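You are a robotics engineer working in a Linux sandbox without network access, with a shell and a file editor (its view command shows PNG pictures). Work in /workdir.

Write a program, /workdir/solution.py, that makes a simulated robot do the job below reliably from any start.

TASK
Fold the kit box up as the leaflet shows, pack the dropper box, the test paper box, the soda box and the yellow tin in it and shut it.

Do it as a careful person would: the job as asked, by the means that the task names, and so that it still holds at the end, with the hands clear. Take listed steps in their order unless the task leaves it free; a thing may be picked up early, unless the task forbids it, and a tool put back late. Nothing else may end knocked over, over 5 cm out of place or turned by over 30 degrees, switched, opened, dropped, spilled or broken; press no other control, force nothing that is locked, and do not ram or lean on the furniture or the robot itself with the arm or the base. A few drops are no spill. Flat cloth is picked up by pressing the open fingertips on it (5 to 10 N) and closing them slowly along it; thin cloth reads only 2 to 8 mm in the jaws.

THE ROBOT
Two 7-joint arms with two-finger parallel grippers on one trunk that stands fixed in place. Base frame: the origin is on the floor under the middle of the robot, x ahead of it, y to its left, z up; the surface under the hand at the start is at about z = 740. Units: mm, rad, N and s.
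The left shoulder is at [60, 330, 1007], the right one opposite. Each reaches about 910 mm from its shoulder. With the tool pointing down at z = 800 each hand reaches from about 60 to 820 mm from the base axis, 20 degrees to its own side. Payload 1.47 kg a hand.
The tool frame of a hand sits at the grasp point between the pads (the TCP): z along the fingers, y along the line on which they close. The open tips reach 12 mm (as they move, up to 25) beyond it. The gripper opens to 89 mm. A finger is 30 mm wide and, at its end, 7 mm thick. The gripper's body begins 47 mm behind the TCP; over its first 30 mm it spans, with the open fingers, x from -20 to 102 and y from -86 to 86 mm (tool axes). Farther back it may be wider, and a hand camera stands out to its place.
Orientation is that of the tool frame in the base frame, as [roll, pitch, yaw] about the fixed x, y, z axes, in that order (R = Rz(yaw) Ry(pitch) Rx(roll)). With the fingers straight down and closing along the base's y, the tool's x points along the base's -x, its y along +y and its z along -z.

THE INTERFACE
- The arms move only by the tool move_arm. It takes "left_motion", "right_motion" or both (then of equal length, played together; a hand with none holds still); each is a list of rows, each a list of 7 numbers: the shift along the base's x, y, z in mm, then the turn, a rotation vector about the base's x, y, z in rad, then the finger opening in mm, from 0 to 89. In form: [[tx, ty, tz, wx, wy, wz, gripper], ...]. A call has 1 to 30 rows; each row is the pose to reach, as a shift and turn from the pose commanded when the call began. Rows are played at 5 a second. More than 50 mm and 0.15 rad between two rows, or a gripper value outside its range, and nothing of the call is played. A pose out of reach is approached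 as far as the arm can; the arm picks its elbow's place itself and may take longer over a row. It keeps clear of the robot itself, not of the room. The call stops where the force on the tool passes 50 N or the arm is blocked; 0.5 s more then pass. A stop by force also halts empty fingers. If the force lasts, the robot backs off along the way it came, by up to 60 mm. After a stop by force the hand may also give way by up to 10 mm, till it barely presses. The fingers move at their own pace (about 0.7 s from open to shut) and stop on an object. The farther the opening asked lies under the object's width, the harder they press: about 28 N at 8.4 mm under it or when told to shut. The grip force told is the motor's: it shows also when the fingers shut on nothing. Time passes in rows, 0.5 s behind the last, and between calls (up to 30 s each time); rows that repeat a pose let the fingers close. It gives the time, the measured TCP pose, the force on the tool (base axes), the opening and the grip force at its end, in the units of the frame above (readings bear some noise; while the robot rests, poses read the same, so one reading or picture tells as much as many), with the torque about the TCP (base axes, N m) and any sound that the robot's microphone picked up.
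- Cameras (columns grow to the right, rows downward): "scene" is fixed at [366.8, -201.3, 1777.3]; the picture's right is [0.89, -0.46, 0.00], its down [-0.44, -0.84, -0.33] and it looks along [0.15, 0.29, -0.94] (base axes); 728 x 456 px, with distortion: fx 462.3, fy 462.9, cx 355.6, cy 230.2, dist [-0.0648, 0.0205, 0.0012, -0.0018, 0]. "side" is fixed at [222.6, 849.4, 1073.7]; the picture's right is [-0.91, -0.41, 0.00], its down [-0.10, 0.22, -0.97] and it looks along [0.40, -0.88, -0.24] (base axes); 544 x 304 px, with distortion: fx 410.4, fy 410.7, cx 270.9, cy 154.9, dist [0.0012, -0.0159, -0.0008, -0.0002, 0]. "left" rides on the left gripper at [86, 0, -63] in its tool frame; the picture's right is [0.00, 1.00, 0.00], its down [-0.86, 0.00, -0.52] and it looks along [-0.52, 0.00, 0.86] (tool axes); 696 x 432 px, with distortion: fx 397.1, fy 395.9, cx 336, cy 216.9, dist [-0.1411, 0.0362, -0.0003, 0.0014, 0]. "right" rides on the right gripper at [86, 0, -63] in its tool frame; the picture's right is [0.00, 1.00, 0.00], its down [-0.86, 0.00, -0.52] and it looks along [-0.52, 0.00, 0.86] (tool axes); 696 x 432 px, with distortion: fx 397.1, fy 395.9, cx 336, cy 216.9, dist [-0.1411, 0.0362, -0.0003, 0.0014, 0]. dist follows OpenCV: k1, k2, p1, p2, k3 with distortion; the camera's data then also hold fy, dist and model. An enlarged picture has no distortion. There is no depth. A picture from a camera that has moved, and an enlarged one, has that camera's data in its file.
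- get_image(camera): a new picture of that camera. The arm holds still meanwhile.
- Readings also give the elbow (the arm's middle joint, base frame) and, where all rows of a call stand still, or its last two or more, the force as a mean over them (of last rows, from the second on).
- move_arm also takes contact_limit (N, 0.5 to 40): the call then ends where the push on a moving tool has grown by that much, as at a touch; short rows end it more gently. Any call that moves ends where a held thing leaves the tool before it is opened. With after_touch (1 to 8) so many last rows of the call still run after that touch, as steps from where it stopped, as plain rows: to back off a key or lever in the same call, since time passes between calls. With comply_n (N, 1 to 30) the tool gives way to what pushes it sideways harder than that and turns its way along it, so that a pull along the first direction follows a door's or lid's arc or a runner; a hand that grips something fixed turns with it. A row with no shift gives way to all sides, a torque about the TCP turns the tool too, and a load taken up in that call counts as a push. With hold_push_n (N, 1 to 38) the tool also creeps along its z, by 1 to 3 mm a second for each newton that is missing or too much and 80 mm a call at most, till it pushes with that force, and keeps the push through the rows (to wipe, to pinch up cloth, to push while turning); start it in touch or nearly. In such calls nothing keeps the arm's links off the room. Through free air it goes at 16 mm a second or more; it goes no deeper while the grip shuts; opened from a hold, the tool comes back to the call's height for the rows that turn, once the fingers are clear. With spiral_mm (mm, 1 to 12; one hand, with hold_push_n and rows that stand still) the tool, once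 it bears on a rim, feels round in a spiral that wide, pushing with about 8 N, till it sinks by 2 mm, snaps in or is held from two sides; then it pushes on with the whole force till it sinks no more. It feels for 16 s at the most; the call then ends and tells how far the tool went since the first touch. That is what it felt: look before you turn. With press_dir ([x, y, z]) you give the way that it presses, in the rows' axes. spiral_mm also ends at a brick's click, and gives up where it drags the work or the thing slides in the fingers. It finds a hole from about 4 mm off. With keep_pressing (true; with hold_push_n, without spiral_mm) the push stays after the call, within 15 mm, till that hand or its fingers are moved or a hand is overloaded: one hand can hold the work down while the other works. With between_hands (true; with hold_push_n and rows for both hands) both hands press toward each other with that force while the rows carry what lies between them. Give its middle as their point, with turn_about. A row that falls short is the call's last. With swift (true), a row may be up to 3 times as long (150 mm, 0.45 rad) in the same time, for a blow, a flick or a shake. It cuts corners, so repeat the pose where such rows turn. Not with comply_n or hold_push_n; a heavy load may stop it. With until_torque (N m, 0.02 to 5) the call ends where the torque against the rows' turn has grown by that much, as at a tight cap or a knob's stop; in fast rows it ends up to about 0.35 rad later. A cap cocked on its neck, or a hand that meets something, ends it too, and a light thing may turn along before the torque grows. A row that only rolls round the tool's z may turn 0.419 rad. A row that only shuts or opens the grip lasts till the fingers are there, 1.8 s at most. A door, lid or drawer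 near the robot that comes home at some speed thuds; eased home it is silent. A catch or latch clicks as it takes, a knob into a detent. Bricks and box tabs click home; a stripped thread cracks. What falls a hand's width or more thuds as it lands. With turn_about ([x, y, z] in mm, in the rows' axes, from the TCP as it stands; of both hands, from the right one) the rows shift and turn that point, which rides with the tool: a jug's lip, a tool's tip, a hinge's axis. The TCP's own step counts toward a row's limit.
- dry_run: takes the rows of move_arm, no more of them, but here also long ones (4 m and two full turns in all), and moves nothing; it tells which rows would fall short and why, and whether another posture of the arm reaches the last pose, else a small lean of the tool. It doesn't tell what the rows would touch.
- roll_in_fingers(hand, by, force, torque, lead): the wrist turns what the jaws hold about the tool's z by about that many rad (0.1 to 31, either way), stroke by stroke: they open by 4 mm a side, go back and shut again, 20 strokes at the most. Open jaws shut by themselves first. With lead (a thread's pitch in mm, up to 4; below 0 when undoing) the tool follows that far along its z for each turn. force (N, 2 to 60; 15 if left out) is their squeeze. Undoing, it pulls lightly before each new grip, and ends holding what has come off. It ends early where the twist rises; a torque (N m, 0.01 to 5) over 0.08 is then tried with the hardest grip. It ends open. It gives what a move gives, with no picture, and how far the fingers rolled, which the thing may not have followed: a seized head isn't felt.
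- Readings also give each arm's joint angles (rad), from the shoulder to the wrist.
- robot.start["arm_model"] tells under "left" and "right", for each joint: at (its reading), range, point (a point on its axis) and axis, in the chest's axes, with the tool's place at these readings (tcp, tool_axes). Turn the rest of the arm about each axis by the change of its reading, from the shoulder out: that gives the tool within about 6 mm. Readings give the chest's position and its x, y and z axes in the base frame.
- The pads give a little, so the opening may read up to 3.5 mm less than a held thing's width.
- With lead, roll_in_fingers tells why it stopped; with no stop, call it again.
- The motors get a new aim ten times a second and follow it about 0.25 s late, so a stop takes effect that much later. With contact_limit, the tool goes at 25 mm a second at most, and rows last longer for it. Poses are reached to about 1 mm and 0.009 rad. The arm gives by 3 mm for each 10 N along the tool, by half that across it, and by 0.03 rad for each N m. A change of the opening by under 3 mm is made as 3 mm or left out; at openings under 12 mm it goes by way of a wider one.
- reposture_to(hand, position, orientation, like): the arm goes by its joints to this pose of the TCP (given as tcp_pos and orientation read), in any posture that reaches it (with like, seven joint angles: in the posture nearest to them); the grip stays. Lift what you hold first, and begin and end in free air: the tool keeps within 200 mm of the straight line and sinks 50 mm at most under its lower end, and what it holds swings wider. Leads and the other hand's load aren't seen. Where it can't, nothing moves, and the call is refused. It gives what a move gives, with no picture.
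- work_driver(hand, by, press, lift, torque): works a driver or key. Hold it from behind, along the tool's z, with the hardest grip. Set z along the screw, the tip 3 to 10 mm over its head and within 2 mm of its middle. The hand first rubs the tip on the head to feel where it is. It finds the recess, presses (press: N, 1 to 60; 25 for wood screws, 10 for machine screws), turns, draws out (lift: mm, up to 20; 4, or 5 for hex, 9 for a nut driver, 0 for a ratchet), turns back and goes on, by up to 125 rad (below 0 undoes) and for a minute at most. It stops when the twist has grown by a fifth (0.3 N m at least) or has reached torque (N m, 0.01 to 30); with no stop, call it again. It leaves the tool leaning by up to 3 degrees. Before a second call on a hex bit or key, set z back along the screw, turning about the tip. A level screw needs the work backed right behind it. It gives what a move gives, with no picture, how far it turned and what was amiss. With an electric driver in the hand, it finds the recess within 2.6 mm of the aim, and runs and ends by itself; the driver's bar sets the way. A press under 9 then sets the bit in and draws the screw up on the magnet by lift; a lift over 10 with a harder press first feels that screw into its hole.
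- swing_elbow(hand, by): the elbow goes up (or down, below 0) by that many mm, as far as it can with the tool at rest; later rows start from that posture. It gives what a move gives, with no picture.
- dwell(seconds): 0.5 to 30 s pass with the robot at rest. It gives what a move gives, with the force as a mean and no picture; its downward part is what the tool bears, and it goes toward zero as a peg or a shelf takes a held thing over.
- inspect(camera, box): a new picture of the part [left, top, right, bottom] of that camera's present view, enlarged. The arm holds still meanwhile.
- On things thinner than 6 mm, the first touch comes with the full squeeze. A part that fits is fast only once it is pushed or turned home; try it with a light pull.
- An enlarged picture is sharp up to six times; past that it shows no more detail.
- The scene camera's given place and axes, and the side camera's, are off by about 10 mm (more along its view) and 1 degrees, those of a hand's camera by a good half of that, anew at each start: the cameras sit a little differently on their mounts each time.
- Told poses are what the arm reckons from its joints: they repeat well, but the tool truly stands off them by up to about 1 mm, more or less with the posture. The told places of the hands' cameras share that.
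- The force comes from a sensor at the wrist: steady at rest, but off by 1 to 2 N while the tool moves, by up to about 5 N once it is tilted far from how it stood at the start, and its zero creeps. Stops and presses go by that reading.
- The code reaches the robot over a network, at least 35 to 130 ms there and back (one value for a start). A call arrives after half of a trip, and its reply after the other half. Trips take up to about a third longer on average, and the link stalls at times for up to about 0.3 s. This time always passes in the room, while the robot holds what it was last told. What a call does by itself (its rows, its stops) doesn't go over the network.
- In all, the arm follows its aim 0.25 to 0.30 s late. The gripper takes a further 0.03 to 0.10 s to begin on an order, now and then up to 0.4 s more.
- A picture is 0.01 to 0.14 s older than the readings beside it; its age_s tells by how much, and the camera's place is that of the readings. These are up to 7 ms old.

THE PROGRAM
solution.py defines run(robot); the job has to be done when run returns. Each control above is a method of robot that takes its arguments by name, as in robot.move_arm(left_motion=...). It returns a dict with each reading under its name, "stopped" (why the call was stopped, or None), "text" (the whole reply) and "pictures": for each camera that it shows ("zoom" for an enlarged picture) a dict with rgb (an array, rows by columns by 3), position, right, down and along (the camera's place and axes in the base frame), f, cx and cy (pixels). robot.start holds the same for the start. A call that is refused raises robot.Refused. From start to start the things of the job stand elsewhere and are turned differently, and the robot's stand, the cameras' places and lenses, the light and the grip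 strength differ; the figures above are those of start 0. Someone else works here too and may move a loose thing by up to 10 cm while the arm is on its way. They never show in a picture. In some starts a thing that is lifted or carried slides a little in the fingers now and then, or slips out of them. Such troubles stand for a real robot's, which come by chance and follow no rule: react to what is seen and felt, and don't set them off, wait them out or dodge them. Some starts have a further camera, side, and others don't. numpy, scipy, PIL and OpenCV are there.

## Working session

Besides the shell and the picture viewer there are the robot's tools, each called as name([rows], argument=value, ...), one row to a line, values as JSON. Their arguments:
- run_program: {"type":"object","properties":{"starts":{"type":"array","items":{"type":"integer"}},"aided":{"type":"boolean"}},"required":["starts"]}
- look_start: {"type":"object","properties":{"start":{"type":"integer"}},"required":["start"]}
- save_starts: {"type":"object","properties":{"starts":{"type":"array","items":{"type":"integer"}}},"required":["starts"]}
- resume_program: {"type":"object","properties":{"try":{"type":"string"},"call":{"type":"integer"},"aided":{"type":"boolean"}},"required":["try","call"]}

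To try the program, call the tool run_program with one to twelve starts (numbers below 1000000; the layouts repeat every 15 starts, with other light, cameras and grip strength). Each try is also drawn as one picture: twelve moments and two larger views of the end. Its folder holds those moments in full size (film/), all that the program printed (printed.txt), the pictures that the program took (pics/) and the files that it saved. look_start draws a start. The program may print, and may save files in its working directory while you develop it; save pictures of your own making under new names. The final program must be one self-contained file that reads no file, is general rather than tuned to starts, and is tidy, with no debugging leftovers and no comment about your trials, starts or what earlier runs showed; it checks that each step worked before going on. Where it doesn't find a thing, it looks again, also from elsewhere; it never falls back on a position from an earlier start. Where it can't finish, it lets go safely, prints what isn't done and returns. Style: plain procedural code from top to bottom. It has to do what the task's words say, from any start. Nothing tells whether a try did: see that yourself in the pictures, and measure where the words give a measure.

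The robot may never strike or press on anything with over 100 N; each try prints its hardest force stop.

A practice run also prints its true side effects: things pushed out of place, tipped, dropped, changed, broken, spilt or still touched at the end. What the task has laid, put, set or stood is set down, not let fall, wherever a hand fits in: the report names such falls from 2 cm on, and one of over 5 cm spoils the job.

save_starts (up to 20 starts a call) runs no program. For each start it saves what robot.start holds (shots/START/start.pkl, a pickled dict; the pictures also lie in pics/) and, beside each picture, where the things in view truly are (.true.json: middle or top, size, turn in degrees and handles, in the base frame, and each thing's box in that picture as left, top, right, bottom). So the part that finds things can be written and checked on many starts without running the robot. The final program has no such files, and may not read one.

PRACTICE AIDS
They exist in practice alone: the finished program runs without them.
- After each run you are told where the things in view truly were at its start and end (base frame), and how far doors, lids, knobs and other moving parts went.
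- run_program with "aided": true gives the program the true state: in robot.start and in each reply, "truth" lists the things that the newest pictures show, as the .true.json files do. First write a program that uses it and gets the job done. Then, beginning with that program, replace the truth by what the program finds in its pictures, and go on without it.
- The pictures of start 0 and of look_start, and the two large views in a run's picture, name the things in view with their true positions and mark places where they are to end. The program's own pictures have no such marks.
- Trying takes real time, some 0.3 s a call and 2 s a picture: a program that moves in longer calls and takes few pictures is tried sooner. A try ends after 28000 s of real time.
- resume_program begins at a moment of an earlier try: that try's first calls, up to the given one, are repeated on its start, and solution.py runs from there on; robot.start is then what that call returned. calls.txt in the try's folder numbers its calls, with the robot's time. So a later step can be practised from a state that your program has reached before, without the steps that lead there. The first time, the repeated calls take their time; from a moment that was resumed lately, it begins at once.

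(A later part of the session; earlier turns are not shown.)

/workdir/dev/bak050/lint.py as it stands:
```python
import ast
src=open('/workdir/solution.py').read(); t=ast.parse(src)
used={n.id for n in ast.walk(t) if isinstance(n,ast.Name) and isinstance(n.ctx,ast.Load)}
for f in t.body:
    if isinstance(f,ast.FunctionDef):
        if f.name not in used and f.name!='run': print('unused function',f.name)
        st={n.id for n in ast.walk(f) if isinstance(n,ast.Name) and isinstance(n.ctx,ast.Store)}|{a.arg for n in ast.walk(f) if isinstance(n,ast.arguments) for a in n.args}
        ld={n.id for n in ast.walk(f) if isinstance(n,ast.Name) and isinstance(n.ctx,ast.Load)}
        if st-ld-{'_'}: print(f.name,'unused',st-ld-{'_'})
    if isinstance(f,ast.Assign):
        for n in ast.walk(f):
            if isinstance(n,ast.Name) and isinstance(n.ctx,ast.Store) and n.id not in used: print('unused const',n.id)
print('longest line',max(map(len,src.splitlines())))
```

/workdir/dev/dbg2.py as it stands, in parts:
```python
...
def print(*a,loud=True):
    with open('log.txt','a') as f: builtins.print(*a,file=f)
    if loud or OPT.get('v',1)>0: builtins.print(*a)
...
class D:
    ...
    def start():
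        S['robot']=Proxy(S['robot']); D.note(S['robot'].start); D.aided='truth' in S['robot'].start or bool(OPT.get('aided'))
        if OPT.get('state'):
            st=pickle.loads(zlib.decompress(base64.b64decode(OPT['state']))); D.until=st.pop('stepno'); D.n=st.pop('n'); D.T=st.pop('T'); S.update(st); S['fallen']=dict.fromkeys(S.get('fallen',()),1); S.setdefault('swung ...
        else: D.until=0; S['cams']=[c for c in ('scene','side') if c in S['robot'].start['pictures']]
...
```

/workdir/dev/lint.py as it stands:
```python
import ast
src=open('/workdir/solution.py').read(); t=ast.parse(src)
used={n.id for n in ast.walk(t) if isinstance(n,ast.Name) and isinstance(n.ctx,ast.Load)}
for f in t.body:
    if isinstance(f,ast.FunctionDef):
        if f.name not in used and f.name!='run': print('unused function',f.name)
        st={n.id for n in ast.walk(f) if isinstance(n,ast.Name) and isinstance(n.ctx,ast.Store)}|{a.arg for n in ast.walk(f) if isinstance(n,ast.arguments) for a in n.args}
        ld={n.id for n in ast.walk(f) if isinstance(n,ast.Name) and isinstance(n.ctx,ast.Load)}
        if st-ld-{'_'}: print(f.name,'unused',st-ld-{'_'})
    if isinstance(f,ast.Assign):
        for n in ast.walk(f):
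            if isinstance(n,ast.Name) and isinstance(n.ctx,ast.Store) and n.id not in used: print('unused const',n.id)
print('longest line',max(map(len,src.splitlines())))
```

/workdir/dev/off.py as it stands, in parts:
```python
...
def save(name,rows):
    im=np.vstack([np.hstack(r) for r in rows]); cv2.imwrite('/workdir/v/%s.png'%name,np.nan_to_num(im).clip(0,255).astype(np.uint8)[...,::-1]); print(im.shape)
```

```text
truly, at the start (base frame, mm): kit box middle [610.0, 99.0, 741.0], turned 164.0 degrees; dropper box middle [557.0, -313.0, 750.0], turned -155.0 degrees; kit box inside top [609.0, 98.0, 743.0], turned 164.0 degrees; test paper box middle [485.0, 311.0, 749.0], turned -23.0 degrees; soda box middle [737.0, -159.0, 750.0], turned 178.0 degrees; yellow tin middle [592.0, 348.0, 749.0], turned 76.0 degrees; kit box right lid wing middle [457.0, -85.0, 741.0], turned to 0.0 degrees (shut 90.0, open 0.0); kit box lid middle [549.0, -108.0, 741.0], turned to 0.0 degrees (shut 90.0, open 0.0); kit box lid flap middle [521.0, -205.0, 741.0], turned to 0.0 degrees (shut 90.0, open 0.0); kit box right back ear middle [478.0, 23.0, 741.0], turned to 0.0 degrees (shut 90.0, open 0.0); kit box back wall middle [579.0, -7.0, 741.0], turned to -0.0 degrees (shut 90.0, open 0.0); kit box right front ear middle [539.0, 237.0, 741.0], turned to -0.0 degrees (shut 90.0, open 0.0); kit box right side middle [508.0, 129.0, 741.0], turned to 0.0 degrees (shut 90.0, open 0.0); kit box left lid wing middle [640.0, -138.0, 741.0], turned to 0.0 degrees (shut 90.0, open 0.0); kit box left back ear middle [680.0, -36.0, 741.0], turned to 0.0 degrees (shut 90.0, open 0.0); kit box front wall middle [640.0, 206.0, 741.0], turned to -0.0 degrees (shut 90.0, open 0.0)
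truly, at the end (base frame, mm): kit box middle [506.0, 86.0, 741.0], turned -178.0 degrees; dropper box middle [480.0, 47.0, 753.0], turned -178.0 degrees; kit box inside top [506.0, 85.0, 743.0], turned -178.0 degrees; test paper box middle [469.0, 106.0, 752.0], turned 2.0 degrees; soda box middle [540.0, 108.0, 753.0], turned -177.0 degrees; yellow tin middle [552.0, 48.0, 752.0], turned 79.0 degrees; peg pot middle [610.0, 491.0, 760.0], turned -90.0 degrees; clothes peg middle [495.0, 506.0, 745.0], turned -70.0 degrees; silica gel tin middle [495.0, -561.0, 746.0], turned -90.0 degrees; crucible shelf middle [610.0, -561.0, 754.0], turned -20.0 degrees; kit box wall top middle [503.0, 170.0, 790.0], turned to 88.5 degrees (shut 90.0, open 0.0); small crucible middle [510.0, -641.0, 754.0], turned -90.0 degrees; kit box left front ear middle [555.0, 172.0, 766.0], turned to 89.6 degrees (shut 90.0, open 0.0); kit box front wall middle [502.0, 173.0, 766.0], turned to 89.4 degrees (shut 90.0, open 0.0); kit box inner wall middle [503.0, 166.0, 766.0], turned to 90.7 degrees (shut 90.0, open 0.0); kit box lid flap middle [503.0, 161.0, 766.0], turned to 85.6 degrees (shut 90.0, open 0.0)
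truly, parts that move: kit box right lid wing turns from 90 (shut) to 0 (open) degrees: 0 at the start, -4.2 to 147.7 on the way, 88.1 at the end; kit box lid turns from 90 (shut) to 0 (open) degrees: 0 at the start, -0.7 to 94.1 on the way, 94.1 at the end; kit box lid flap turns from 90 (shut) to 0 (open) degrees: 0 at the start, -34.5 to 101.3 on the way, 85.6 at the end; kit box right back ear turns from 90 (shut) to 0 (open) degrees: 0 at the start, -5.9 to 155 on the way, 89.5 at the end; kit box back wall turns from 90 (shut) to 0 (open) degrees: -0 at the start, -0.1 to 90.5 on the way, 87.5 at the end; kit box right front ear turns from 90 (shut) to 0 (open) degrees: -0 at the start, -5.9 to 145.8 on the way, 89.6 at the end; kit box right side turns from 90 (shut) to 0 (open) degrees: 0 at the start, -0.1 to 137.4 on the way, 89.5 at the end; kit box left lid wing turns from 90 (shut) to 0 (open) degrees: 0 at the start, 0 to 147.4 on the way, 87.9 at the end
folding a side: stopped in row 5 (right hand): the force on the tool passed its limit at 50 N (the readings are from after the stop); the commanded pose is now the measured one
packing: stopped in row 21 (right hand): the held thing left the tool; the commanded pose is now the measured one
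The kit box is folded, packed and shut.

start 106: the program ran to its end; ended at 1071 s after 421 calls; force stops 0; side effects: none; picture: runs/052_start106/film.png
truly, at the start (base frame, mm): kit box middle [567.0, 30.0, 741.0], turned -21.0 degrees; dropper box middle [487.0, -230.0, 750.0], turned 58.0 degrees; kit box inside top [568.0, 32.0, 743.0], turned -21.0 degrees; test paper box middle [530.0, 385.0, 749.0], turned -45.0 degrees; soda box middle [735.0, -245.0, 750.0], turned 71.0 degrees; yellow tin middle [730.0, 427.0, 749.0], turned 12.0 degrees; kit box inner wall middle [507.0, -123.0, 741.0], turned to 0.0 degrees (shut 90.0, open 0.0); kit box wall top middle [517.0, -98.0, 741.0], turned to -0.0 degrees (shut 90.0, open 0.0); kit box front wall middle [527.0, -73.0, 741.0], turned to -0.0 degrees (shut 90.0, open 0.0); kit box left front ear middle [428.0, -36.0, 741.0], turned to -0.0 degrees (shut 90.0, open 0.0); kit box right front ear middle [624.0, -113.0, 741.0], turned to -0.0 degrees (shut 90.0, open 0.0); kit box left back ear middle [509.0, 172.0, 741.0], turned to 0.0 degrees (shut 90.0, open 0.0); kit box left side middle [469.0, 69.0, 741.0], turned to 0.0 degrees (shut 90.0, open 0.0); kit box right side middle [665.0, -8.0, 741.0], turned to 0.0 degrees (shut 90.0, open 0.0); kit box left lid wing middle [558.0, 270.0, 741.0], turned to 0.0 degrees (shut 90.0, open 0.0); kit box back wall middle [608.0, 134.0, 741.0], turned to -0.0 degrees (shut 90.0, open 0.0)
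truly, at the end (base frame, mm): kit box middle [506.0, -61.0, 741.0], turned -1.0 degrees; dropper box middle [481.0, -23.0, 753.0], turned -2.0 degrees; kit box inside top [506.0, -59.0, 743.0], turned -1.0 degrees; test paper box middle [474.0, -82.0, 752.0], turned -2.0 degrees; soda box middle [540.0, -82.0, 753.0], turned -1.0 degrees; yellow tin middle [552.0, -22.0, 752.0], turned 9.0 degrees; silica gel tin middle [495.0, -461.0, 746.0], turned -90.0 degrees; crucible shelf middle [610.0, -461.0, 754.0], turned -20.0 degrees; small crucible middle [510.0, -541.0, 754.0], turned -90.0 degrees; peg pot middle [610.0, 591.0, 760.0], turned -90.0 degrees; small crucible middle [510.0, -611.0, 754.0], turned -90.0 degrees; clothes peg middle [495.0, 606.0, 745.0], turned -70.0 degrees; desiccator bowl middle [660.0, -601.0, 770.0], turned -90.0 degrees; desiccator lid middle [760.0, -471.0, 765.0], turned -90.0 degrees; kit box wall top middle [504.0, -144.0, 789.0], turned to 91.7 degrees (shut 90.0, open 0.0); kit box front wall middle [504.0, -148.0, 766.0], turned to 89.4 degrees (shut 90.0, open 0.0)
truly, parts that move: kit box inner wall turns from 90 (shut) to 0 (open) degrees: 0 at the start, 0 to 109.1 on the way, 87.5 at the end; kit box wall top turns from 90 (shut) to 0 (open) degrees: -0 at the start, -0 to 98 on the way, 91.7 at the end; kit box front wall turns from 90 (shut) to 0 (open) degrees: -0 at the start, -0.1 to 91.5 on the way, 89.4 at the end; kit box left front ear turns from 90 (shut) to 0 (open) degrees: -0 at the start, -8.6 to 149.9 on the way, 89.6 at the end; kit box right front ear turns from 90 (shut) to 0 (open) degrees: -0 at the start, -5.2 to 145.9 on the way, 89.6 at the end; kit box left back ear turns from 90 (shut) to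 0 (open) degrees: 0 at the start, -8.6 to 152.8 on the way, 89.4 at the end; kit box left side turns from 90 (shut) to 0 (open) degrees: 0 at the start, -0.4 to 138.7 on the way, 89.5 at the end; kit box right side turns from 90 (shut) to 0 (open) degrees: 0 at the start, 0 to 137.1 on the way, 89.5 at the end
packing: a finger lands beside the test paper box too soon
The kit box is folded, packed and shut.

start 107: the program ran to its end; ended at 1020 s after 413 calls; force stops 0; side effects: none; picture: runs/052_start107/film.png
truly, at the start (base frame, mm): kit box middle [500.0, 9.0, 741.0], turned 153.0 degrees; dropper box middle [622.0, -401.0, 750.0], turned -53.0 degrees; kit box inside top [499.0, 8.0, 743.0], turned 153.0 degrees; test paper box middle [538.0, 276.0, 749.0], turned 130.0 degrees; soda box middle [670.0, -293.0, 750.0], turned 52.0 degrees; yellow tin middle [722.0, 227.0, 749.0], turned -89.0 degrees; kit box left lid wing middle [486.0, -230.0, 741.0], turned to 0.0 degrees (shut 90.0, open 0.0); kit box lid middle [403.0, -184.0, 741.0], turned to -0.0 degrees (shut 90.0, open 0.0); kit box left back ear middle [544.0, -137.0, 741.0], turned to 0.0 degrees (shut 90.0, open 0.0); kit box back wall middle [450.0, -90.0, 741.0], turned to -0.0 degrees (shut 90.0, open 0.0); kit box right front ear middle [456.0, 157.0, 741.0], turned to -0.0 degrees (shut 90.0, open 0.0); kit box lid flap middle [357.0, -274.0, 741.0], turned to 0.0 degrees (shut 90.0, open 0.0); kit box inner wall middle [574.0, 157.0, 741.0], turned to -0.0 degrees (shut 90.0, open 0.0); kit box wall top middle [562.0, 133.0, 741.0], turned to -0.0 degrees (shut 90.0, open 0.0); kit box front wall middle [550.0, 108.0, 741.0], turned to -0.0 degrees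 (shut 90.0, open 0.0); kit box right lid wing middle [316.0, -144.0, 741.0], turned to 0.0 degrees (shut 90.0, open 0.0)
truly, at the end (base frame, mm): kit box middle [453.0, 99.0, 741.0], turned 180.0 degrees; dropper box middle [426.0, 63.0, 753.0], turned -180.0 degrees; kit box inside top [453.0, 98.0, 743.0], turned 180.0 degrees; test paper box middle [419.0, 119.0, 752.0], turned -180.0 degrees; soda box middle [488.0, 120.0, 753.0], turned 0.0 degrees; yellow tin middle [497.0, 59.0, 752.0], turned -88.0 degrees; peg pot middle [560.0, 441.0, 760.0], turned -90.0 degrees; clothes peg middle [445.0, 456.0, 745.0], turned -70.0 degrees; crucible shelf middle [560.0, -611.0, 754.0], turned -20.0 degrees; kit box wall top middle [453.0, 183.0, 790.0], turned to 84.6 degrees (shut 90.0, open 0.0); silica gel tin middle [445.0, -611.0, 746.0], turned -90.0 degrees; kit box left front ear middle [506.0, 183.0, 766.0], turned to 89.6 degrees (shut 90.0, open 0.0); kit box front wall middle [453.0, 186.0, 766.0], turned to 89.4 degrees (shut 90.0, open 0.0); kit box inner wall middle [453.0, 179.0, 766.0], turned to 94.5 degrees (shut 90.0, open 0.0); kit box lid flap middle [453.0, 174.0, 767.0], turned to 86.1 degrees (shut 90.0, open 0.0); desiccator lid middle [710.0, -621.0, 765.0], turned -90.0 degrees
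truly, parts that move: kit box left lid wing turns from 90 (shut) to 0 (open) degrees: 0 at the start, -0.3 to 147.7 on the way, 87.7 at the end; kit box lid turns from 90 (shut) to 0 (open) degrees: -0 at the start, -0.8 to 93.6 on the way, 93.6 at the end; kit box left back ear turns from 90 (shut) to 0 (open) degrees: 0 at the start, -3.5 to 150.3 on the way, 89.5 at the end; kit box back wall turns from 90 (shut) to 0 (open) degrees: -0 at the start, -0.1 to 90.5 on the way, 87.4 at the end; kit box right front ear turns from 90 (shut) to 0 (open) degrees: -0 at the start, -9.8 to 145.9 on the way, 89.6 at the end; kit box lid flap turns from 90 (shut) to 0 (open) degrees: 0 at the start, -36.9 to 101.4 on the way, 86.1 at the end; kit box inner wall turns from 90 (shut) to 0 (open) degrees: -0 at the start, -0.3 to 109.1 on the way, 94.5 at the end; kit box wall top turns from 90 (shut) to 0 (open) degrees: -0 at the start, -0.2 to 98 on the way, 84.6 at the end
The kit box is folded, packed and shut.

start 108: the program ran to its end; ended at 1029 s after 411 calls; force stops 0; side effects: none; picture: runs/052_start108/film.png
truly, at the start (base frame, mm): kit box middle [546.0, -1.0, 741.0], turned 17.0 degrees; dropper box middle [813.0, -287.0, 750.0], turned 89.0 degrees; kit box inside top [545.0, 0.0, 743.0], turned 17.0 degrees; test paper box middle [657.0, 230.0, 749.0], turned 116.0 degrees; soda box middle [547.0, -315.0, 750.0], turned 31.0 degrees; yellow tin middle [630.0, 339.0, 749.0], turned -72.0 degrees; kit box lid middle [483.0, 206.0, 741.0], turned to -0.0 degrees (shut 90.0, open 0.0); kit box lid flap middle [454.0, 302.0, 741.0], turned to 0.0 degrees (shut 90.0, open 0.0); kit box left lid wing middle [391.0, 181.0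, 741.0], turned to 0.0 degrees (shut 90.0, open 0.0); kit box right lid wing middle [573.0, 236.0, 741.0], turned to 0.0 degrees (shut 90.0, open 0.0); kit box back wall middle [514.0, 105.0, 741.0], turned to -0.0 degrees (shut 90.0, open 0.0); kit box left back ear middle [413.0, 73.0, 741.0], turned to 0.0 degrees (shut 90.0, open 0.0); kit box right back ear middle [615.0, 135.0, 741.0], turned to 0.0 degrees (shut 90.0, open 0.0); kit box left front ear middle [477.0, -140.0, 741.0], turned to -0.0 degrees (shut 90.0, open 0.0); kit box left side middle [445.0, -32.0, 741.0], turned to 0.0 degrees (shut 90.0, open 0.0); kit box wall top middle [586.0, -134.0, 741.0], turned to -0.0 degrees (shut 90.0, open 0.0)
truly, at the end (base frame, mm): kit box middle [504.0, -67.0, 741.0], turned 0.0 degrees; dropper box middle [477.0, -29.0, 753.0], turned 0.0 degrees; kit box inside top [504.0, -65.0, 743.0], turned 0.0 degrees; test paper box middle [466.0, -89.0, 752.0], turned 0.0 degrees; soda box middle [539.0, -88.0, 753.0], turned 0.0 degrees; yellow tin middle [548.0, -28.0, 752.0], turned -73.0 degrees; silica gel tin middle [495.0, -511.0, 746.0], turned -90.0 degrees; crucible shelf middle [610.0, -511.0, 754.0], turned -20.0 degrees; peg pot middle [610.0, 541.0, 760.0], turned -90.0 degrees; clothes peg middle [495.0, 556.0, 745.0], turned -70.0 degrees; kit box wall top middle [504.0, -150.0, 790.0], turned to 85.5 degrees (shut 90.0, open 0.0); desiccator lid middle [760.0, -521.0, 765.0], turned -90.0 degrees; kit box front wall middle [504.0, -154.0, 766.0], turned to 89.4 degrees (shut 90.0, open 0.0); kit box right front ear middle [556.0, -150.0, 766.0], turned to 89.6 degrees (shut 90.0, open 0.0); kit box inner wall middle [504.0, -147.0, 766.0],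 turned to 93.7 degrees (shut 90.0, open 0.0); kit box lid flap middle [504.0, -142.0, 765.0], turned to 85.3 degrees (shut 90.0, open 0.0)
truly, parts that move: kit box lid turns from 90 (shut) to 0 (open) degrees: -0 at the start, -0.8 to 94.4 on the way, 94.4 at the end; kit box lid flap turns from 90 (shut) to 0 (open) degrees: 0 at the start, -37.2 to 103.5 on the way, 85.3 at the end; kit box left lid wing turns from 90 (shut) to 0 (open) degrees: 0 at the start, 0 to 147.3 on the way, 87.8 at the end; kit box right lid wing turns from 90 (shut) to 0 (open) degrees: 0 at the start, 0 to 147.6 on the way, 88.1 at the end; kit box back wall turns from 90 (shut) to 0 (open) degrees: -0 at the start, -0.1 to 90.5 on the way, 87.5 at the end; kit box left back ear turns from 90 (shut) to 0 (open) degrees: 0 at the start, -8.4 to 153.3 on the way, 89.6 at the end; kit box right back ear turns from 90 (shut) to 0 (open) degrees: 0 at the start, -3.9 to 150.7 on the way, 89.6 at the end; kit box left front ear turns from 90 (shut) to 0 (open) degrees: -0 at the start, -8.4 to 147.3 on the way, 89.6 at the end
The kit box is folded, packed and shut.

start 109: the program ran to its end; ended at 1026 s after 410 calls; force stops 0; side effects: none; picture: runs/052_start109/film.png
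truly, at the start (base frame, mm): kit box middle [606.0, 70.0, 741.0], turned 174.0 degrees; dropper box middle [648.0, -390.0, 750.0], turned 141.0 degrees; kit box inside top [606.0, 68.0, 743.0], turned 174.0 degrees; test paper box middle [811.0, 211.0, 749.0], turned -107.0 degrees; soda box middle [786.0, -47.0, 750.0], turned 138.0 degrees; yellow tin middle [492.0, 278.0, 749.0], turned -19.0 degrees; kit box right lid wing middle [486.0, -138.0, 741.0], turned to 0.0 degrees (shut 90.0, open 0.0); kit box right back ear middle [489.0, -28.0, 741.0], turned to 0.0 degrees (shut 90.0, open 0.0); kit box lid middle [582.0, -145.0, 741.0], turned to 0.0 degrees (shut 90.0, open 0.0); kit box lid flap middle [571.0, -246.0, 741.0], turned to 0.0 degrees (shut 90.0, open 0.0); kit box right front ear middle [513.0, 193.0, 741.0], turned to -0.0 degrees (shut 90.0, open 0.0); kit box back wall middle [593.0, -40.0, 741.0], turned to -0.0 degrees (shut 90.0, open 0.0); kit box inner wall middle [624.0, 234.0, 741.0], turned to 0.0 degrees (shut 90.0, open 0.0); kit box wall top middle [621.0, 207.0, 741.0], turned to -0.0 degrees (shut 90.0, open 0.0); kit box front wall middle [618.0, 180.0, 741.0], turned to -0.0 degrees (shut 90.0, open 0.0); kit box left lid wing middle [676.0, -159.0, 741.0], turned to 0.0 degrees (shut 90.0, open 0.0)
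truly, at the end (base frame, mm): kit box middle [557.0, 93.0, 741.0], turned -179.0 degrees; dropper box middle [533.0, 57.0, 753.0], turned 1.0 degrees; kit box inside top [557.0, 91.0, 743.0], turned -179.0 degrees; test paper box middle [523.0, 114.0, 752.0], turned -179.0 degrees; soda box middle [591.0, 114.0, 753.0], turned -180.0 degrees; yellow tin middle [601.0, 57.0, 752.0], turned -18.0 degrees; clothes peg middle [545.0, 456.0, 745.0], turned -70.0 degrees; peg pot middle [660.0, 441.0, 760.0], turned -90.0 degrees; silica gel tin middle [545.0, -611.0, 746.0], turned -90.0 degrees; kit box wall top middle [556.0, 176.0, 789.0], turned to 90.6 degrees (shut 90.0, open 0.0); kit box front wall middle [556.0, 179.0, 766.0], turned to 89.4 degrees (shut 90.0, open 0.0); kit box right front ear middle [504.0, 175.0, 766.0], turned to 89.6 degrees (shut 90.0, open 0.0); kit box inner wall middle [556.0, 172.0, 766.0], turned to 88.5 degrees (shut 90.0, open 0.0); crucible shelf middle [660.0, -611.0, 754.0], turned -20.0 degrees; kit box left front ear middle [608.0, 177.0, 766.0], turned to 89.6 degrees (shut 90.0, open 0.0); kit box lid flap middle [556.0, 168.0, 765.0], turned to 85.5 degrees (shut 90.0, open 0.0)
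truly, parts that move: kit box right lid wing turns from 90 (shut) to 0 (open) degrees: 0 at the start, 0 to 147.9 on the way, 88 at the end; kit box right back ear turns from 90 (shut) to 0 (open) degrees: 0 at the start, -9.1 to 152.2 on the way, 89.4 at the end; kit box lid turns from 90 (shut) to 0 (open) degrees: 0 at the start, -0.7 to 94.2 on the way, 94.2 at the end; kit box lid flap turns from 90 (shut) to 0 (open) degrees: 0 at the start, -34.4 to 101 on the way, 85.5 at the end; kit box right front ear turns from 90 (shut) to 0 (open) degrees: -0 at the start, -9.1 to 146.7 on the way, 89.6 at the end; kit box back wall turns from 90 (shut) to 0 (open) degrees: -0 at the start, -0.1 to 90.5 on the way, 87.5 at the end; kit box inner wall turns from 90 (shut) to 0 (open) degrees: 0 at the start, 0 to 108.8 on the way, 88.5 at the end; kit box wall top turns from 90 (shut) to 0 (open) degrees: -0 at the start, -0.1 to 98.3 on the way, 90.6 at the end
The kit box is folded, packed and shut.

start 110: the program ran to its end; ended at 1009 s after 432 calls; force stops 0; side effects: none; picture: runs/052_start110/film.png
truly, at the start (base frame, mm): kit box middle [631.0, 114.0, 741.0], turned -177.0 degrees; dropper box middle [666.0, -342.0, 750.0], turned -174.0 degrees; kit box inside top [631.0, 112.0, 743.0], turned -177.0 degrees; test paper box middle [488.0, 331.0, 749.0], turned -132.0 degrees; soda box middle [462.0, -425.0, 750.0], turned -86.0 degrees; yellow tin middle [768.0, 315.0, 749.0], turned -132.0 degrees; kit box right lid wing middle [545.0, -110.0, 741.0], turned to 0.0 degrees (shut 90.0, open 0.0); kit box lid flap middle [646.0, -203.0, 741.0], turned to 0.0 degrees (shut 90.0, open 0.0); kit box lid middle [641.0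, -102.0, 741.0], turned to 0.0 degrees (shut 90.0, open 0.0); kit box right back ear middle [530.0, -1.0, 741.0], turned to 0.0 degrees (shut 90.0, open 0.0); kit box left lid wing middle [736.0, -101.0, 741.0], turned to 0.0 degrees (shut 90.0, open 0.0); kit box back wall middle [636.0, 3.0, 741.0], turned to -0.0 degrees (shut 90.0, open 0.0); kit box right side middle [525.0, 109.0, 741.0], turned to 0.0 degrees (shut 90.0, open 0.0); kit box right front ear middle [520.0, 221.0, 741.0], turned to -0.0 degrees (shut 90.0, open 0.0); silica gel tin middle [495.0, -561.0, 746.0], turned -90.0 degrees; crucible shelf middle [610.0, -561.0, 754.0], turned -20.0 degrees
truly, at the end (base frame, mm): kit box middle [503.0, 54.0, 741.0], turned -179.0 degrees; dropper box middle [478.0, 17.0, 753.0], turned -178.0 degrees; kit box inside top [503.0, 52.0, 743.0], turned -179.0 degrees; test paper box middle [470.0, 74.0, 752.0], turned 1.0 degrees; soda box middle [538.0, 76.0, 753.0], turned -179.0 degrees; yellow tin middle [549.0, 15.0, 752.0], turned -130.0 degrees; peg pot middle [610.0, 491.0, 760.0], turned -90.0 degrees; clothes peg middle [495.0, 506.0, 745.0], turned -70.0 degrees; silica gel tin middle [495.0, -561.0, 746.0], turned -90.0 degrees; crucible shelf middle [610.0, -561.0, 754.0], turned -20.0 degrees; small crucible middle [510.0, -641.0, 754.0], turned -90.0 degrees; kit box wall top middle [501.0, 138.0, 790.0], turned to 88.0 degrees (shut 90.0, open 0.0); desiccator lid middle [760.0, -571.0, 765.0], turned -90.0 degrees; kit box front wall middle [501.0, 141.0, 766.0], turned to 89.4 degrees (shut 90.0, open 0.0); kit box left front ear middle [554.0, 138.0, 766.0], turned to 89.6 degrees (shut 90.0, open 0.0); kit box inner wall middle [502.0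, 134.0, 766.0], turned to 91.1 degrees (shut 90.0, open 0.0)
truly, parts that move: kit box right lid wing turns from 90 (shut) to 0 (open) degrees: 0 at the start, 0 to 147.3 on the way, 88 at the end; kit box lid flap turns from 90 (shut) to 0 (open) degrees: 0 at the start, -35.3 to 101.2 on the way, 85.3 at the end; kit box lid turns from 90 (shut) to 0 (open) degrees: 0 at the start, -0.8 to 94.4 on the way, 94.4 at the end; kit box right back ear turns from 90 (shut) to 0 (open) degrees: 0 at the start, -9.5 to 154.3 on the way, 89.5 at the end; kit box left lid wing turns from 90 (shut) to 0 (open) degrees: 0 at the start, -0.1 to 147.2 on the way, 87.8 at the end; kit box back wall turns from 90 (shut) to 0 (open) degrees: -0 at the start, -0.1 to 90.5 on the way, 87.5 at the end; kit box right side turns from 90 (shut) to 0 (open) degrees: 0 at the start, 0 to 139.1 on the way, 89.6 at the end; kit box right front ear turns from 90 (shut) to 0 (open) degrees: -0 at the start, -9.5 to 148.8 on the way, 89.6 at the end
The kit box is folded, packed and shut.
```

```bash
cd /workdir; python3 - <<'E'
from PIL import Image, ImageDraw
import glob
W,H=420,263
out=Image.new('RGB',(W*4,H*3))
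for k,s in enumerate(range(99,111)):
    f=sorted(glob.glob('runs/052_start%d/film/*.png'%s))[-1]
    im=Image.open(f).convert('RGB'); w,h=im.size
    im=im.crop((int(w*.1),int(h*.15),int(w*.95),h)).resize((W,H),Image.LANCZOS)
    ImageDraw.Draw(im).text((4,4),str(s),fill='yellow')
    out.paste(im,(k%4*W,k//4*H))
out.save('v/out.png')
E
grep -v "move_arm$\|get_image$\|dwell$" runs/052_start105/calls.txt | head; sed -n 40,110p runs/052_start105/calls.txt | tr '\n' ';'; echo; ls runs/052_start105/pics | grep png | head -50 | tr '\n' ' '; ls runs/052_start105/film
```

```text
237 562.0 s reposture_to
328 870.0 s reposture_to
40 96.7 s get_image;41 103.2 s move_arm;42 105.8 s move_arm;43 108.3 s move_arm;44 109.7 s move_arm;45 112.0 s move_arm;46 113.9 s move_arm;47 115.8 s move_arm;48 117.7 s move_arm;49 120.8 s move_arm;50 120.9 s get_image;51 121.1 s get_image;52 128.9 s move_arm;53 129.1 s get_image;54 135.2 s move_arm;55 137.4 s move_arm;56 139.1 s move_arm;57 140.7 s move_arm;58 142.2 s move_arm;59 142.4 s get_image;60 145.1 s move_arm;61 145.2 s get_image;62 148.6 s move_arm;63 150.3 s move_arm;64 151.8 s move_arm;65 151.9 s get_image;66 154.1 s move_arm;67 156.4 s move_arm;68 158.4 s move_arm;69 160.5 s move_arm;70 162.0 s move_arm;71 163.5 s move_arm;72 164.8 s move_arm;73 167.1 s move_arm;74 168.9 s move_arm;75 170.7 s move_arm;76 178.1 s move_arm;77 179.4 s move_arm;78 188.1 s dwell;79 191.6 s move_arm;80 193.7 s move_arm;81 193.8 s get_image;82 196.7 s move_arm;83 199.0 s move_arm;84 201.0 s move_arm;85 203.1 s move_arm;86 204.6 s move_arm;87 206.1 s move_arm;88 207.4 s move_arm;89 209.7 s move_arm;90 211.6 s move_arm;91 213.3 s move_arm;92 220.0 s move_arm;93 221.4 s move_arm;94 230.1 s dwell;95 232.8 s move_arm;96 234.9 s move_arm;97 235.0 s get_image;98 237.7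 s move_arm;99 237.8 s get_image;100 240.4 s move_arm;101 242.8 s move_arm;102 244.1 s move_arm;103 245.7 s move_arm;104 247.4 s move_arm;105 248.5 s move_arm;106 250.8 s move_arm;107 251.0 s get_image;108 253.1 s move_arm;109 255.4 s move_arm;110 257.1 s move_arm;
000_left.png 000_right.png 000_scene.png 000_side.png 004_left.png 005_right.png 008_left.png 009_right.png 012_left.png 013_right.png 019_left.png 037_left.png 038_right.png 052_left.png 053_right.png 066_left.png 067_right.png 070_left.png 077_left.png 080_left.png 084_left.png 104_left.png 124_left.png 126_left.png 135_left.png 142_left.png 160_left.png 164_right.png 171_right.png 178_right.png 180_right.png 187_right.png 191_left.png 198_left.png 205_left.png 207_left.png 214_left.png 216_left.png 219_left.png 241_left.png 247_left.png 251_left.png 253_left.png 256_left.png 272_left.png 276_left.png 283_right.png 290_right.png 307_right.png 311_right.png 00_0s.png
01_46s.png
02_88s.png
03_137s.png
04_199s.png
05_276s.png
06_356s.png
07_493s.png
08_682s.png
09_861s.png
10_1006s.png
11_1132s.png
```

View /workdir/v/out.png

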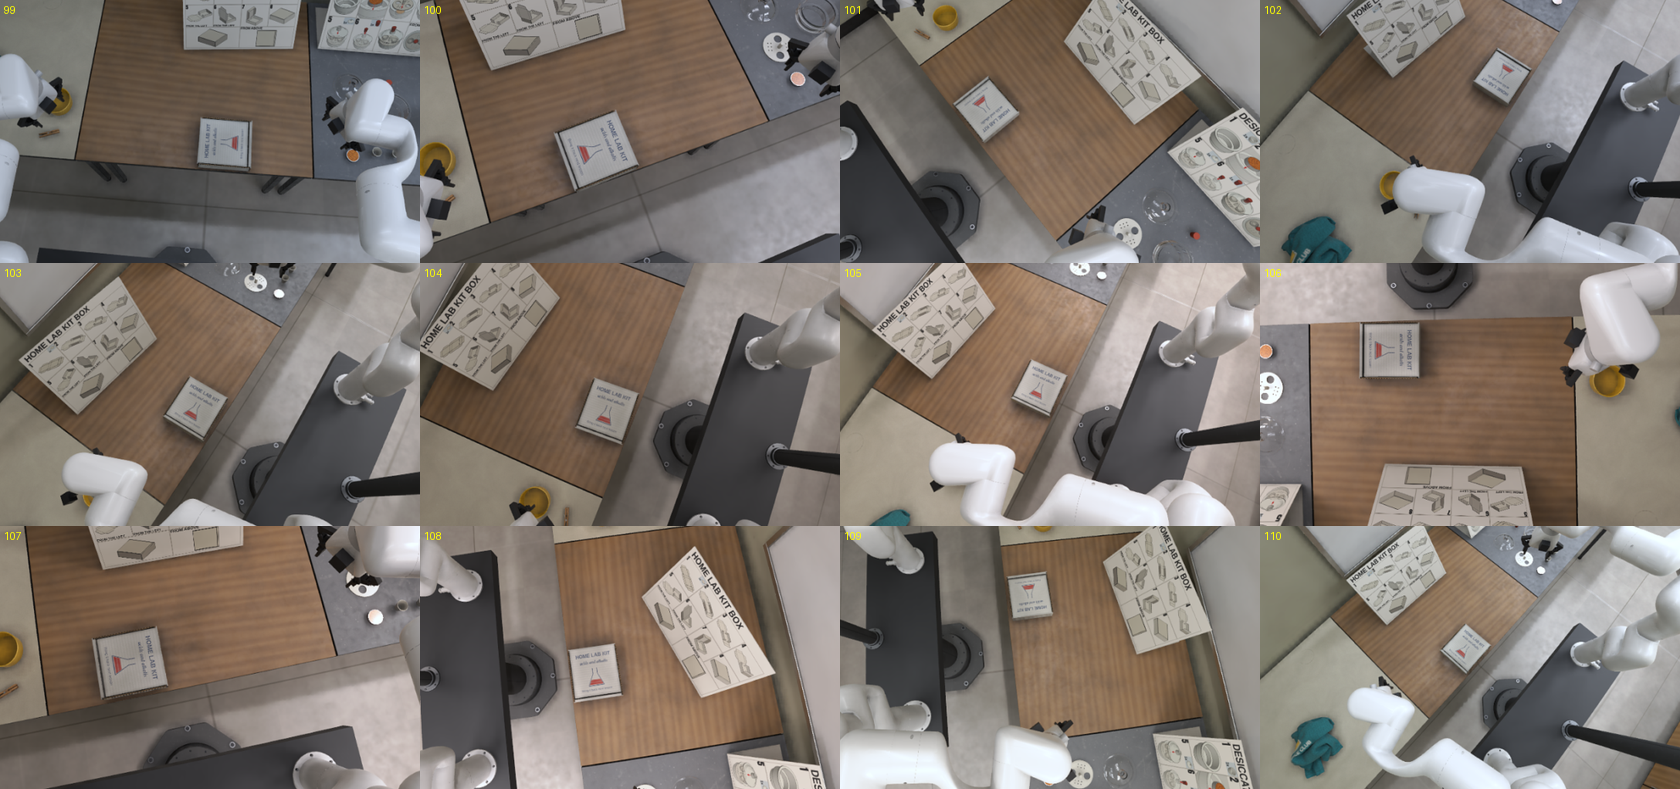

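```bash
cd /workdir; cmp solution.py dev/final051.py && echo same
cat > solution.py <<'E'
def run(robot):
    print(robot.start.get('text'))
    for k, v in robot.start.items():
        if k.startswith('right_') or k.startswith('left_'):
            print(k, v)
E
```

```text
same
```

resume_program(try="052_start105", call=98)

```text
start 105: the program ran to its end; ended at 238 s after 0 calls; force stops 0; side effects: kit box is still touched; picture: runs/053_start105/film.png
truly, at the start (base frame, mm): kit box middle [610.0, 99.0, 741.0], turned 164.0 degrees; dropper box middle [557.0, -313.0, 750.0], turned -155.0 degrees; kit box inside top [609.0, 98.0, 743.0], turned 164.0 degrees; test paper box middle [485.0, 311.0, 749.0], turned -23.0 degrees; soda box middle [737.0, -159.0, 750.0], turned 178.0 degrees; yellow tin middle [592.0, 348.0, 749.0], turned 76.0 degrees; kit box right lid wing middle [457.0, -85.0, 741.0], turned to 0.0 degrees (shut 90.0, open 0.0); kit box lid middle [549.0, -108.0, 741.0], turned to 0.0 degrees (shut 90.0, open 0.0); kit box lid flap middle [521.0, -205.0, 741.0], turned to 0.0 degrees (shut 90.0, open 0.0); kit box right back ear middle [478.0, 23.0, 741.0], turned to 0.0 degrees (shut 90.0, open 0.0); kit box back wall middle [579.0, -7.0, 741.0], turned to -0.0 degrees (shut 90.0, open 0.0); kit box right front ear middle [539.0, 237.0, 741.0], turned to -0.0 degrees (shut 90.0, open 0.0); kit box right side middle [508.0, 129.0, 741.0], turned to 0.0 degrees (shut 90.0, open 0.0); kit box left lid wing middle [640.0, -138.0, 741.0], turned to 0.0 degrees (shut 90.0, open 0.0); kit box left back ear middle [680.0, -36.0, 741.0], turned to 0.0 degrees (shut 90.0, open 0.0); kit box front wall middle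 [640.0, 206.0, 741.0], turned to -0.0 degrees (shut 90.0, open 0.0)
truly, at the end (base frame, mm): kit box middle [499.0, 81.0, 741.0], turned -178.0 degrees; dropper box middle [557.0, -313.0, 750.0], turned -155.0 degrees; kit box inside top [499.0, 79.0, 743.0], turned -178.0 degrees; test paper box middle [480.0, 332.0, 749.0], turned 0.0 degrees; soda box middle [737.0, -159.0, 750.0], turned 178.0 degrees; yellow tin middle [592.0, 348.0, 749.0], turned 76.0 degrees; kit box back wall middle [503.0, -30.0, 742.0], turned to 0.3 degrees (shut 90.0, open 0.0); kit box left side middle [585.0, 84.0, 765.0], turned to 80.8 degrees (shut 90.0, open 0.0); kit box left back ear middle [589.0, -26.0, 765.0], turned to -0.9 degrees (shut 90.0, open 0.0); kit box right side middle [394.0, 77.0, 742.0], turned to 0.4 degrees (shut 90.0, open 0.0); kit box right back ear middle [398.0, -33.0, 742.0], turned to 0.3 degrees (shut 90.0, open 0.0); kit box wall top middle [494.0, 219.0, 742.0], turned to -0.1 degrees (shut 90.0, open 0.0); kit box inner wall middle [493.0, 246.0, 742.0], turned to 0.0 degrees (shut 90.0, open 0.0); kit box front wall middle [495.0, 191.0, 742.0], turned to 0.2 degrees (shut 90.0, open 0.0); kit box left front ear middle [581.0, 196.0, 765.0], turned to -0.9 degrees (shut 90.0, open 0.0); kit box lid middle [507.0, -136.0, 742.0], turned to -0.3 degrees (shut 90.0, open 0.0)
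truly, parts that move: kit box right lid wing turns from 90 (shut) to 0 (open) degrees: 0 at the start, 0 to 0 on the way, 0 at the end; kit box lid turns from 90 (shut) to 0 (open) degrees: 0 at the start, -0.3 to 0 on the way, -0.3 at the end; kit box lid flap turns from 90 (shut) to 0 (open) degrees: 0 at the start, -0.1 to 0 on the way, -0 at the end; kit box right back ear turns from 90 (shut) to 0 (open) degrees: 0 at the start, 0 to 0.3 on the way, 0.3 at the end; kit box back wall turns from 90 (shut) to 0 (open) degrees: -0 at the start, -0 to 0.3 on the way, 0.3 at the end; kit box right front ear turns from 90 (shut) to 0 (open) degrees: -0 at the start, -0 to -0 on the way, -0 at the end; kit box right side turns from 90 (shut) to 0 (open) degrees: 0 at the start, 0 to 0.4 on the way, 0.4 at the end; kit box left lid wing turns from 90 (shut) to 0 (open) degrees: 0 at the start, 0 to 0 on the way, 0 at the end
time: 237.7
left_tcp_pos: [493.2, 229.9, 894.7]
left_orientation: [3.135, -0.002, 1.6]
left_wrist_force: [0.2, 0.0, -0.1]
left_mean force: [0.01, 0.03, -0.15]
left_ft_torque: [0.02, 0.03, 0.01]
left_gripper_width: 0.0
left_gripper_force: 22.8
left_joint angles: [0.574, 0.009, -0.346, 2.255, 0.0, 0.873, 1.827]
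left_elbow: [113.0, 316.9, 1300.1]
right_tcp_pos: [501.0, 33.9, 771.0]
right_orientation: [-3.126, 0.475, -1.571]
right_wrist_force: [-6.8, 0.2, 26.9]
right_mean force: [-6.65, 0.27, 27.07]
right_still pressing with: 27
right_ft_torque: [0.06, 0.1, -0.08]
right_gripper_width: 0.0
right_gripper_force: 22.1
right_joint angles: [0.134, 0.581, 0.511, 2.075, 0.421, 0.307, 1.724]
right_elbow: [254.1, -278.1, 1227.0]
left joints allow a turn about the tool's z of: [4.887, -1.222]
chest position: [-0.7, 0.1, 1007.0]
chest axes: [[1.0, 0.0, 0.0006], [0.0, 1.0, 0.0], [-0.0006, 0.0, 1.0]]
left_tcp_pos [493.2, 229.9, 894.7]
left_orientation [3.135, -0.002, 1.6]
left_wrist_force [0.2, 0.0, -0.1]
left_mean force [0.01, 0.03, -0.15]
left_ft_torque [0.02, 0.03, 0.01]
left_gripper_width 0.0
left_gripper_force 22.8
left_joint angles [0.574, 0.009, -0.346, 2.255, 0.0, 0.873, 1.827]
left_elbow [113.0, 316.9, 1300.1]
right_tcp_pos [501.0, 33.9, 771.0]
right_orientation [-3.126, 0.475, -1.571]
right_wrist_force [-6.8, 0.2, 26.9]
right_mean force [-6.65, 0.27, 27.07]
right_still pressing with 27
right_ft_torque [0.06, 0.1, -0.08]
right_gripper_width 0.0
right_gripper_force 22.1
right_joint angles [0.134, 0.581, 0.511, 2.075, 0.421, 0.307, 1.724]
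right_elbow [254.1, -278.1, 1227.0]
```

resume_program(try="052_start105", call=100)

```text
start 105: the program ran to its end; ended at 241 s after 0 calls; force stops 1, the hardest at 50 N; side effects: kit box is still touched; picture: runs/054_start105/film.png
truly, at the start (base frame, mm): kit box middle [610.0, 99.0, 741.0], turned 164.0 degrees; dropper box middle [557.0, -313.0, 750.0], turned -155.0 degrees; kit box inside top [609.0, 98.0, 743.0], turned 164.0 degrees; test paper box middle [485.0, 311.0, 749.0], turned -23.0 degrees; soda box middle [737.0, -159.0, 750.0], turned 178.0 degrees; yellow tin middle [592.0, 348.0, 749.0], turned 76.0 degrees; kit box right lid wing middle [457.0, -85.0, 741.0], turned to 0.0 degrees (shut 90.0, open 0.0); kit box lid middle [549.0, -108.0, 741.0], turned to 0.0 degrees (shut 90.0, open 0.0); kit box lid flap middle [521.0, -205.0, 741.0], turned to 0.0 degrees (shut 90.0, open 0.0); kit box right back ear middle [478.0, 23.0, 741.0], turned to 0.0 degrees (shut 90.0, open 0.0); kit box back wall middle [579.0, -7.0, 741.0], turned to -0.0 degrees (shut 90.0, open 0.0); kit box right front ear middle [539.0, 237.0, 741.0], turned to -0.0 degrees (shut 90.0, open 0.0); kit box right side middle [508.0, 129.0, 741.0], turned to 0.0 degrees (shut 90.0, open 0.0); kit box left lid wing middle [640.0, -138.0, 741.0], turned to 0.0 degrees (shut 90.0, open 0.0); kit box left back ear middle [680.0, -36.0, 741.0], turned to 0.0 degrees (shut 90.0, open 0.0); kit box front wall middle [640.0, 206.0, 741.0], turned to -0.0 degrees (shut 90.0, open 0.0)
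truly, at the end (base frame, mm): kit box middle [503.0, 81.0, 741.0], turned -178.0 degrees; dropper box middle [557.0, -313.0, 750.0], turned -155.0 degrees; kit box inside top [503.0, 79.0, 743.0], turned -178.0 degrees; test paper box middle [480.0, 332.0, 749.0], turned 0.0 degrees; soda box middle [737.0, -159.0, 750.0], turned 178.0 degrees; yellow tin middle [592.0, 348.0, 749.0], turned 76.0 degrees; kit box back wall middle [507.0, -30.0, 742.0], turned to 0.1 degrees (shut 90.0, open 0.0); kit box left side middle [588.0, 84.0, 765.0], turned to 80.8 degrees (shut 90.0, open 0.0); kit box left back ear middle [592.0, -26.0, 765.0], turned to -0.9 degrees (shut 90.0, open 0.0); kit box right side middle [397.0, 77.0, 742.0], turned to 0.4 degrees (shut 90.0, open 0.0); kit box right back ear middle [401.0, -33.0, 742.0], turned to 0.3 degrees (shut 90.0, open 0.0); kit box wall top middle [498.0, 219.0, 742.0], turned to -0.1 degrees (shut 90.0, open 0.0); kit box inner wall middle [497.0, 246.0, 742.0], turned to 0.0 degrees (shut 90.0, open 0.0); kit box front wall middle [499.0, 192.0, 742.0], turned to 0.1 degrees (shut 90.0, open 0.0); kit box left front ear middle [585.0, 196.0, 765.0], turned to -0.9 degrees (shut 90.0, open 0.0); kit box lid middle [510.0, -135.0, 742.0], turned to -0.1 degrees (shut 90.0, open 0.0)
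truly, parts that move: kit box right lid wing turns from 90 (shut) to 0 (open) degrees: 0 at the start, 0 to 0 on the way, 0 at the end; kit box lid turns from 90 (shut) to 0 (open) degrees: 0 at the start, -0.3 to 0 on the way, -0.1 at the end; kit box lid flap turns from 90 (shut) to 0 (open) degrees: 0 at the start, 0 to 0 on the way, 0 at the end; kit box right back ear turns from 90 (shut) to 0 (open) degrees: 0 at the start, 0 to 0.3 on the way, 0.3 at the end; kit box back wall turns from 90 (shut) to 0 (open) degrees: -0 at the start, -0 to 0.3 on the way, 0.1 at the end; kit box right front ear turns from 90 (shut) to 0 (open) degrees: -0 at the start, -0 to -0 on the way, -0 at the end; kit box right side turns from 90 (shut) to 0 (open) degrees: 0 at the start, 0 to 0.4 on the way, 0.4 at the end; kit box left lid wing turns from 90 (shut) to 0 (open) degrees: 0 at the start, 0 to 0 on the way, 0 at the end
time: 240.4
left_tcp_pos: [493.8, 229.9, 894.4]
left_orientation: [3.136, -0.002, 1.6]
left_wrist_force: [0.1, 0.0, -0.3]
left_ft_torque: [0.0, 0.03, 0.0]
left_gripper_width: 0.0
left_gripper_force: 22.4
left_joint angles: [0.574, 0.009, -0.346, 2.255, 0.0, 0.873, 1.827]
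left_elbow: [112.9, 316.9, 1300.0]
right_tcp_pos: [504.7, 34.1, 771.9]
right_orientation: [-3.14, 0.47, -1.578]
right_wrist_force: [-0.2, -0.9, 0.2]
right_ft_torque: [0.08, -0.05, -0.07]
right_gripper_width: 0.0
right_gripper_force: 22.1
right_joint angles: [0.145, 0.585, 0.494, 2.053, 0.414, 0.335, 1.737]
right_elbow: [254.1, -276.1, 1226.0]
right joints allow a turn about the tool's z of: [1.571, -5.934]
chest position: [-0.1, 0.1, 1007.0]
chest axes: [[1.0, 0.0, 0.0], [0.0, 1.0, 0.0], [0.0, 0.0, 1.0]]
stops so far: 1, the hardest at 50 N
stopped in row 5 (right hand): the force on the tool passed its limit at 50 N (the readings are from after the stop); the commanded pose is now the measured one
left_tcp_pos [493.8, 229.9, 894.4]
left_orientation [3.136, -0.002, 1.6]
left_wrist_force [0.1, 0.0, -0.3]
left_ft_torque [0.0, 0.03, 0.0]
left_gripper_width 0.0
left_gripper_force 22.4
left_joint angles [0.574, 0.009, -0.346, 2.255, 0.0, 0.873, 1.827]
left_elbow [112.9, 316.9, 1300.0]
right_tcp_pos [504.7, 34.1, 771.9]
right_orientation [-3.14, 0.47, -1.578]
right_wrist_force [-0.2, -0.9, 0.2]
right_ft_torque [0.08, -0.05, -0.07]
right_gripper_width 0.0
right_gripper_force 22.1
right_joint angles [0.145, 0.585, 0.494, 2.053, 0.414, 0.335, 1.737]
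right_elbow [254.1, -276.1, 1226.0]
```

```bash
cd /workdir; cp dev/final051.py solution.py
```

```text
(no output)
```

```bash
cd /workdir; cmp solution.py dev/final051.py && cmp solution.py runs/052_start110/solution.py && cmp solution.py runs/051_start87/solution.py && echo "identical to the tested file"; cd dev && python3 lint.py; grep -n -i "truth\|open(\|pickle\|debug\|trial run\|start [0-9]" ../solution.py
```

```text
identical to the tested file
longest line 143
```

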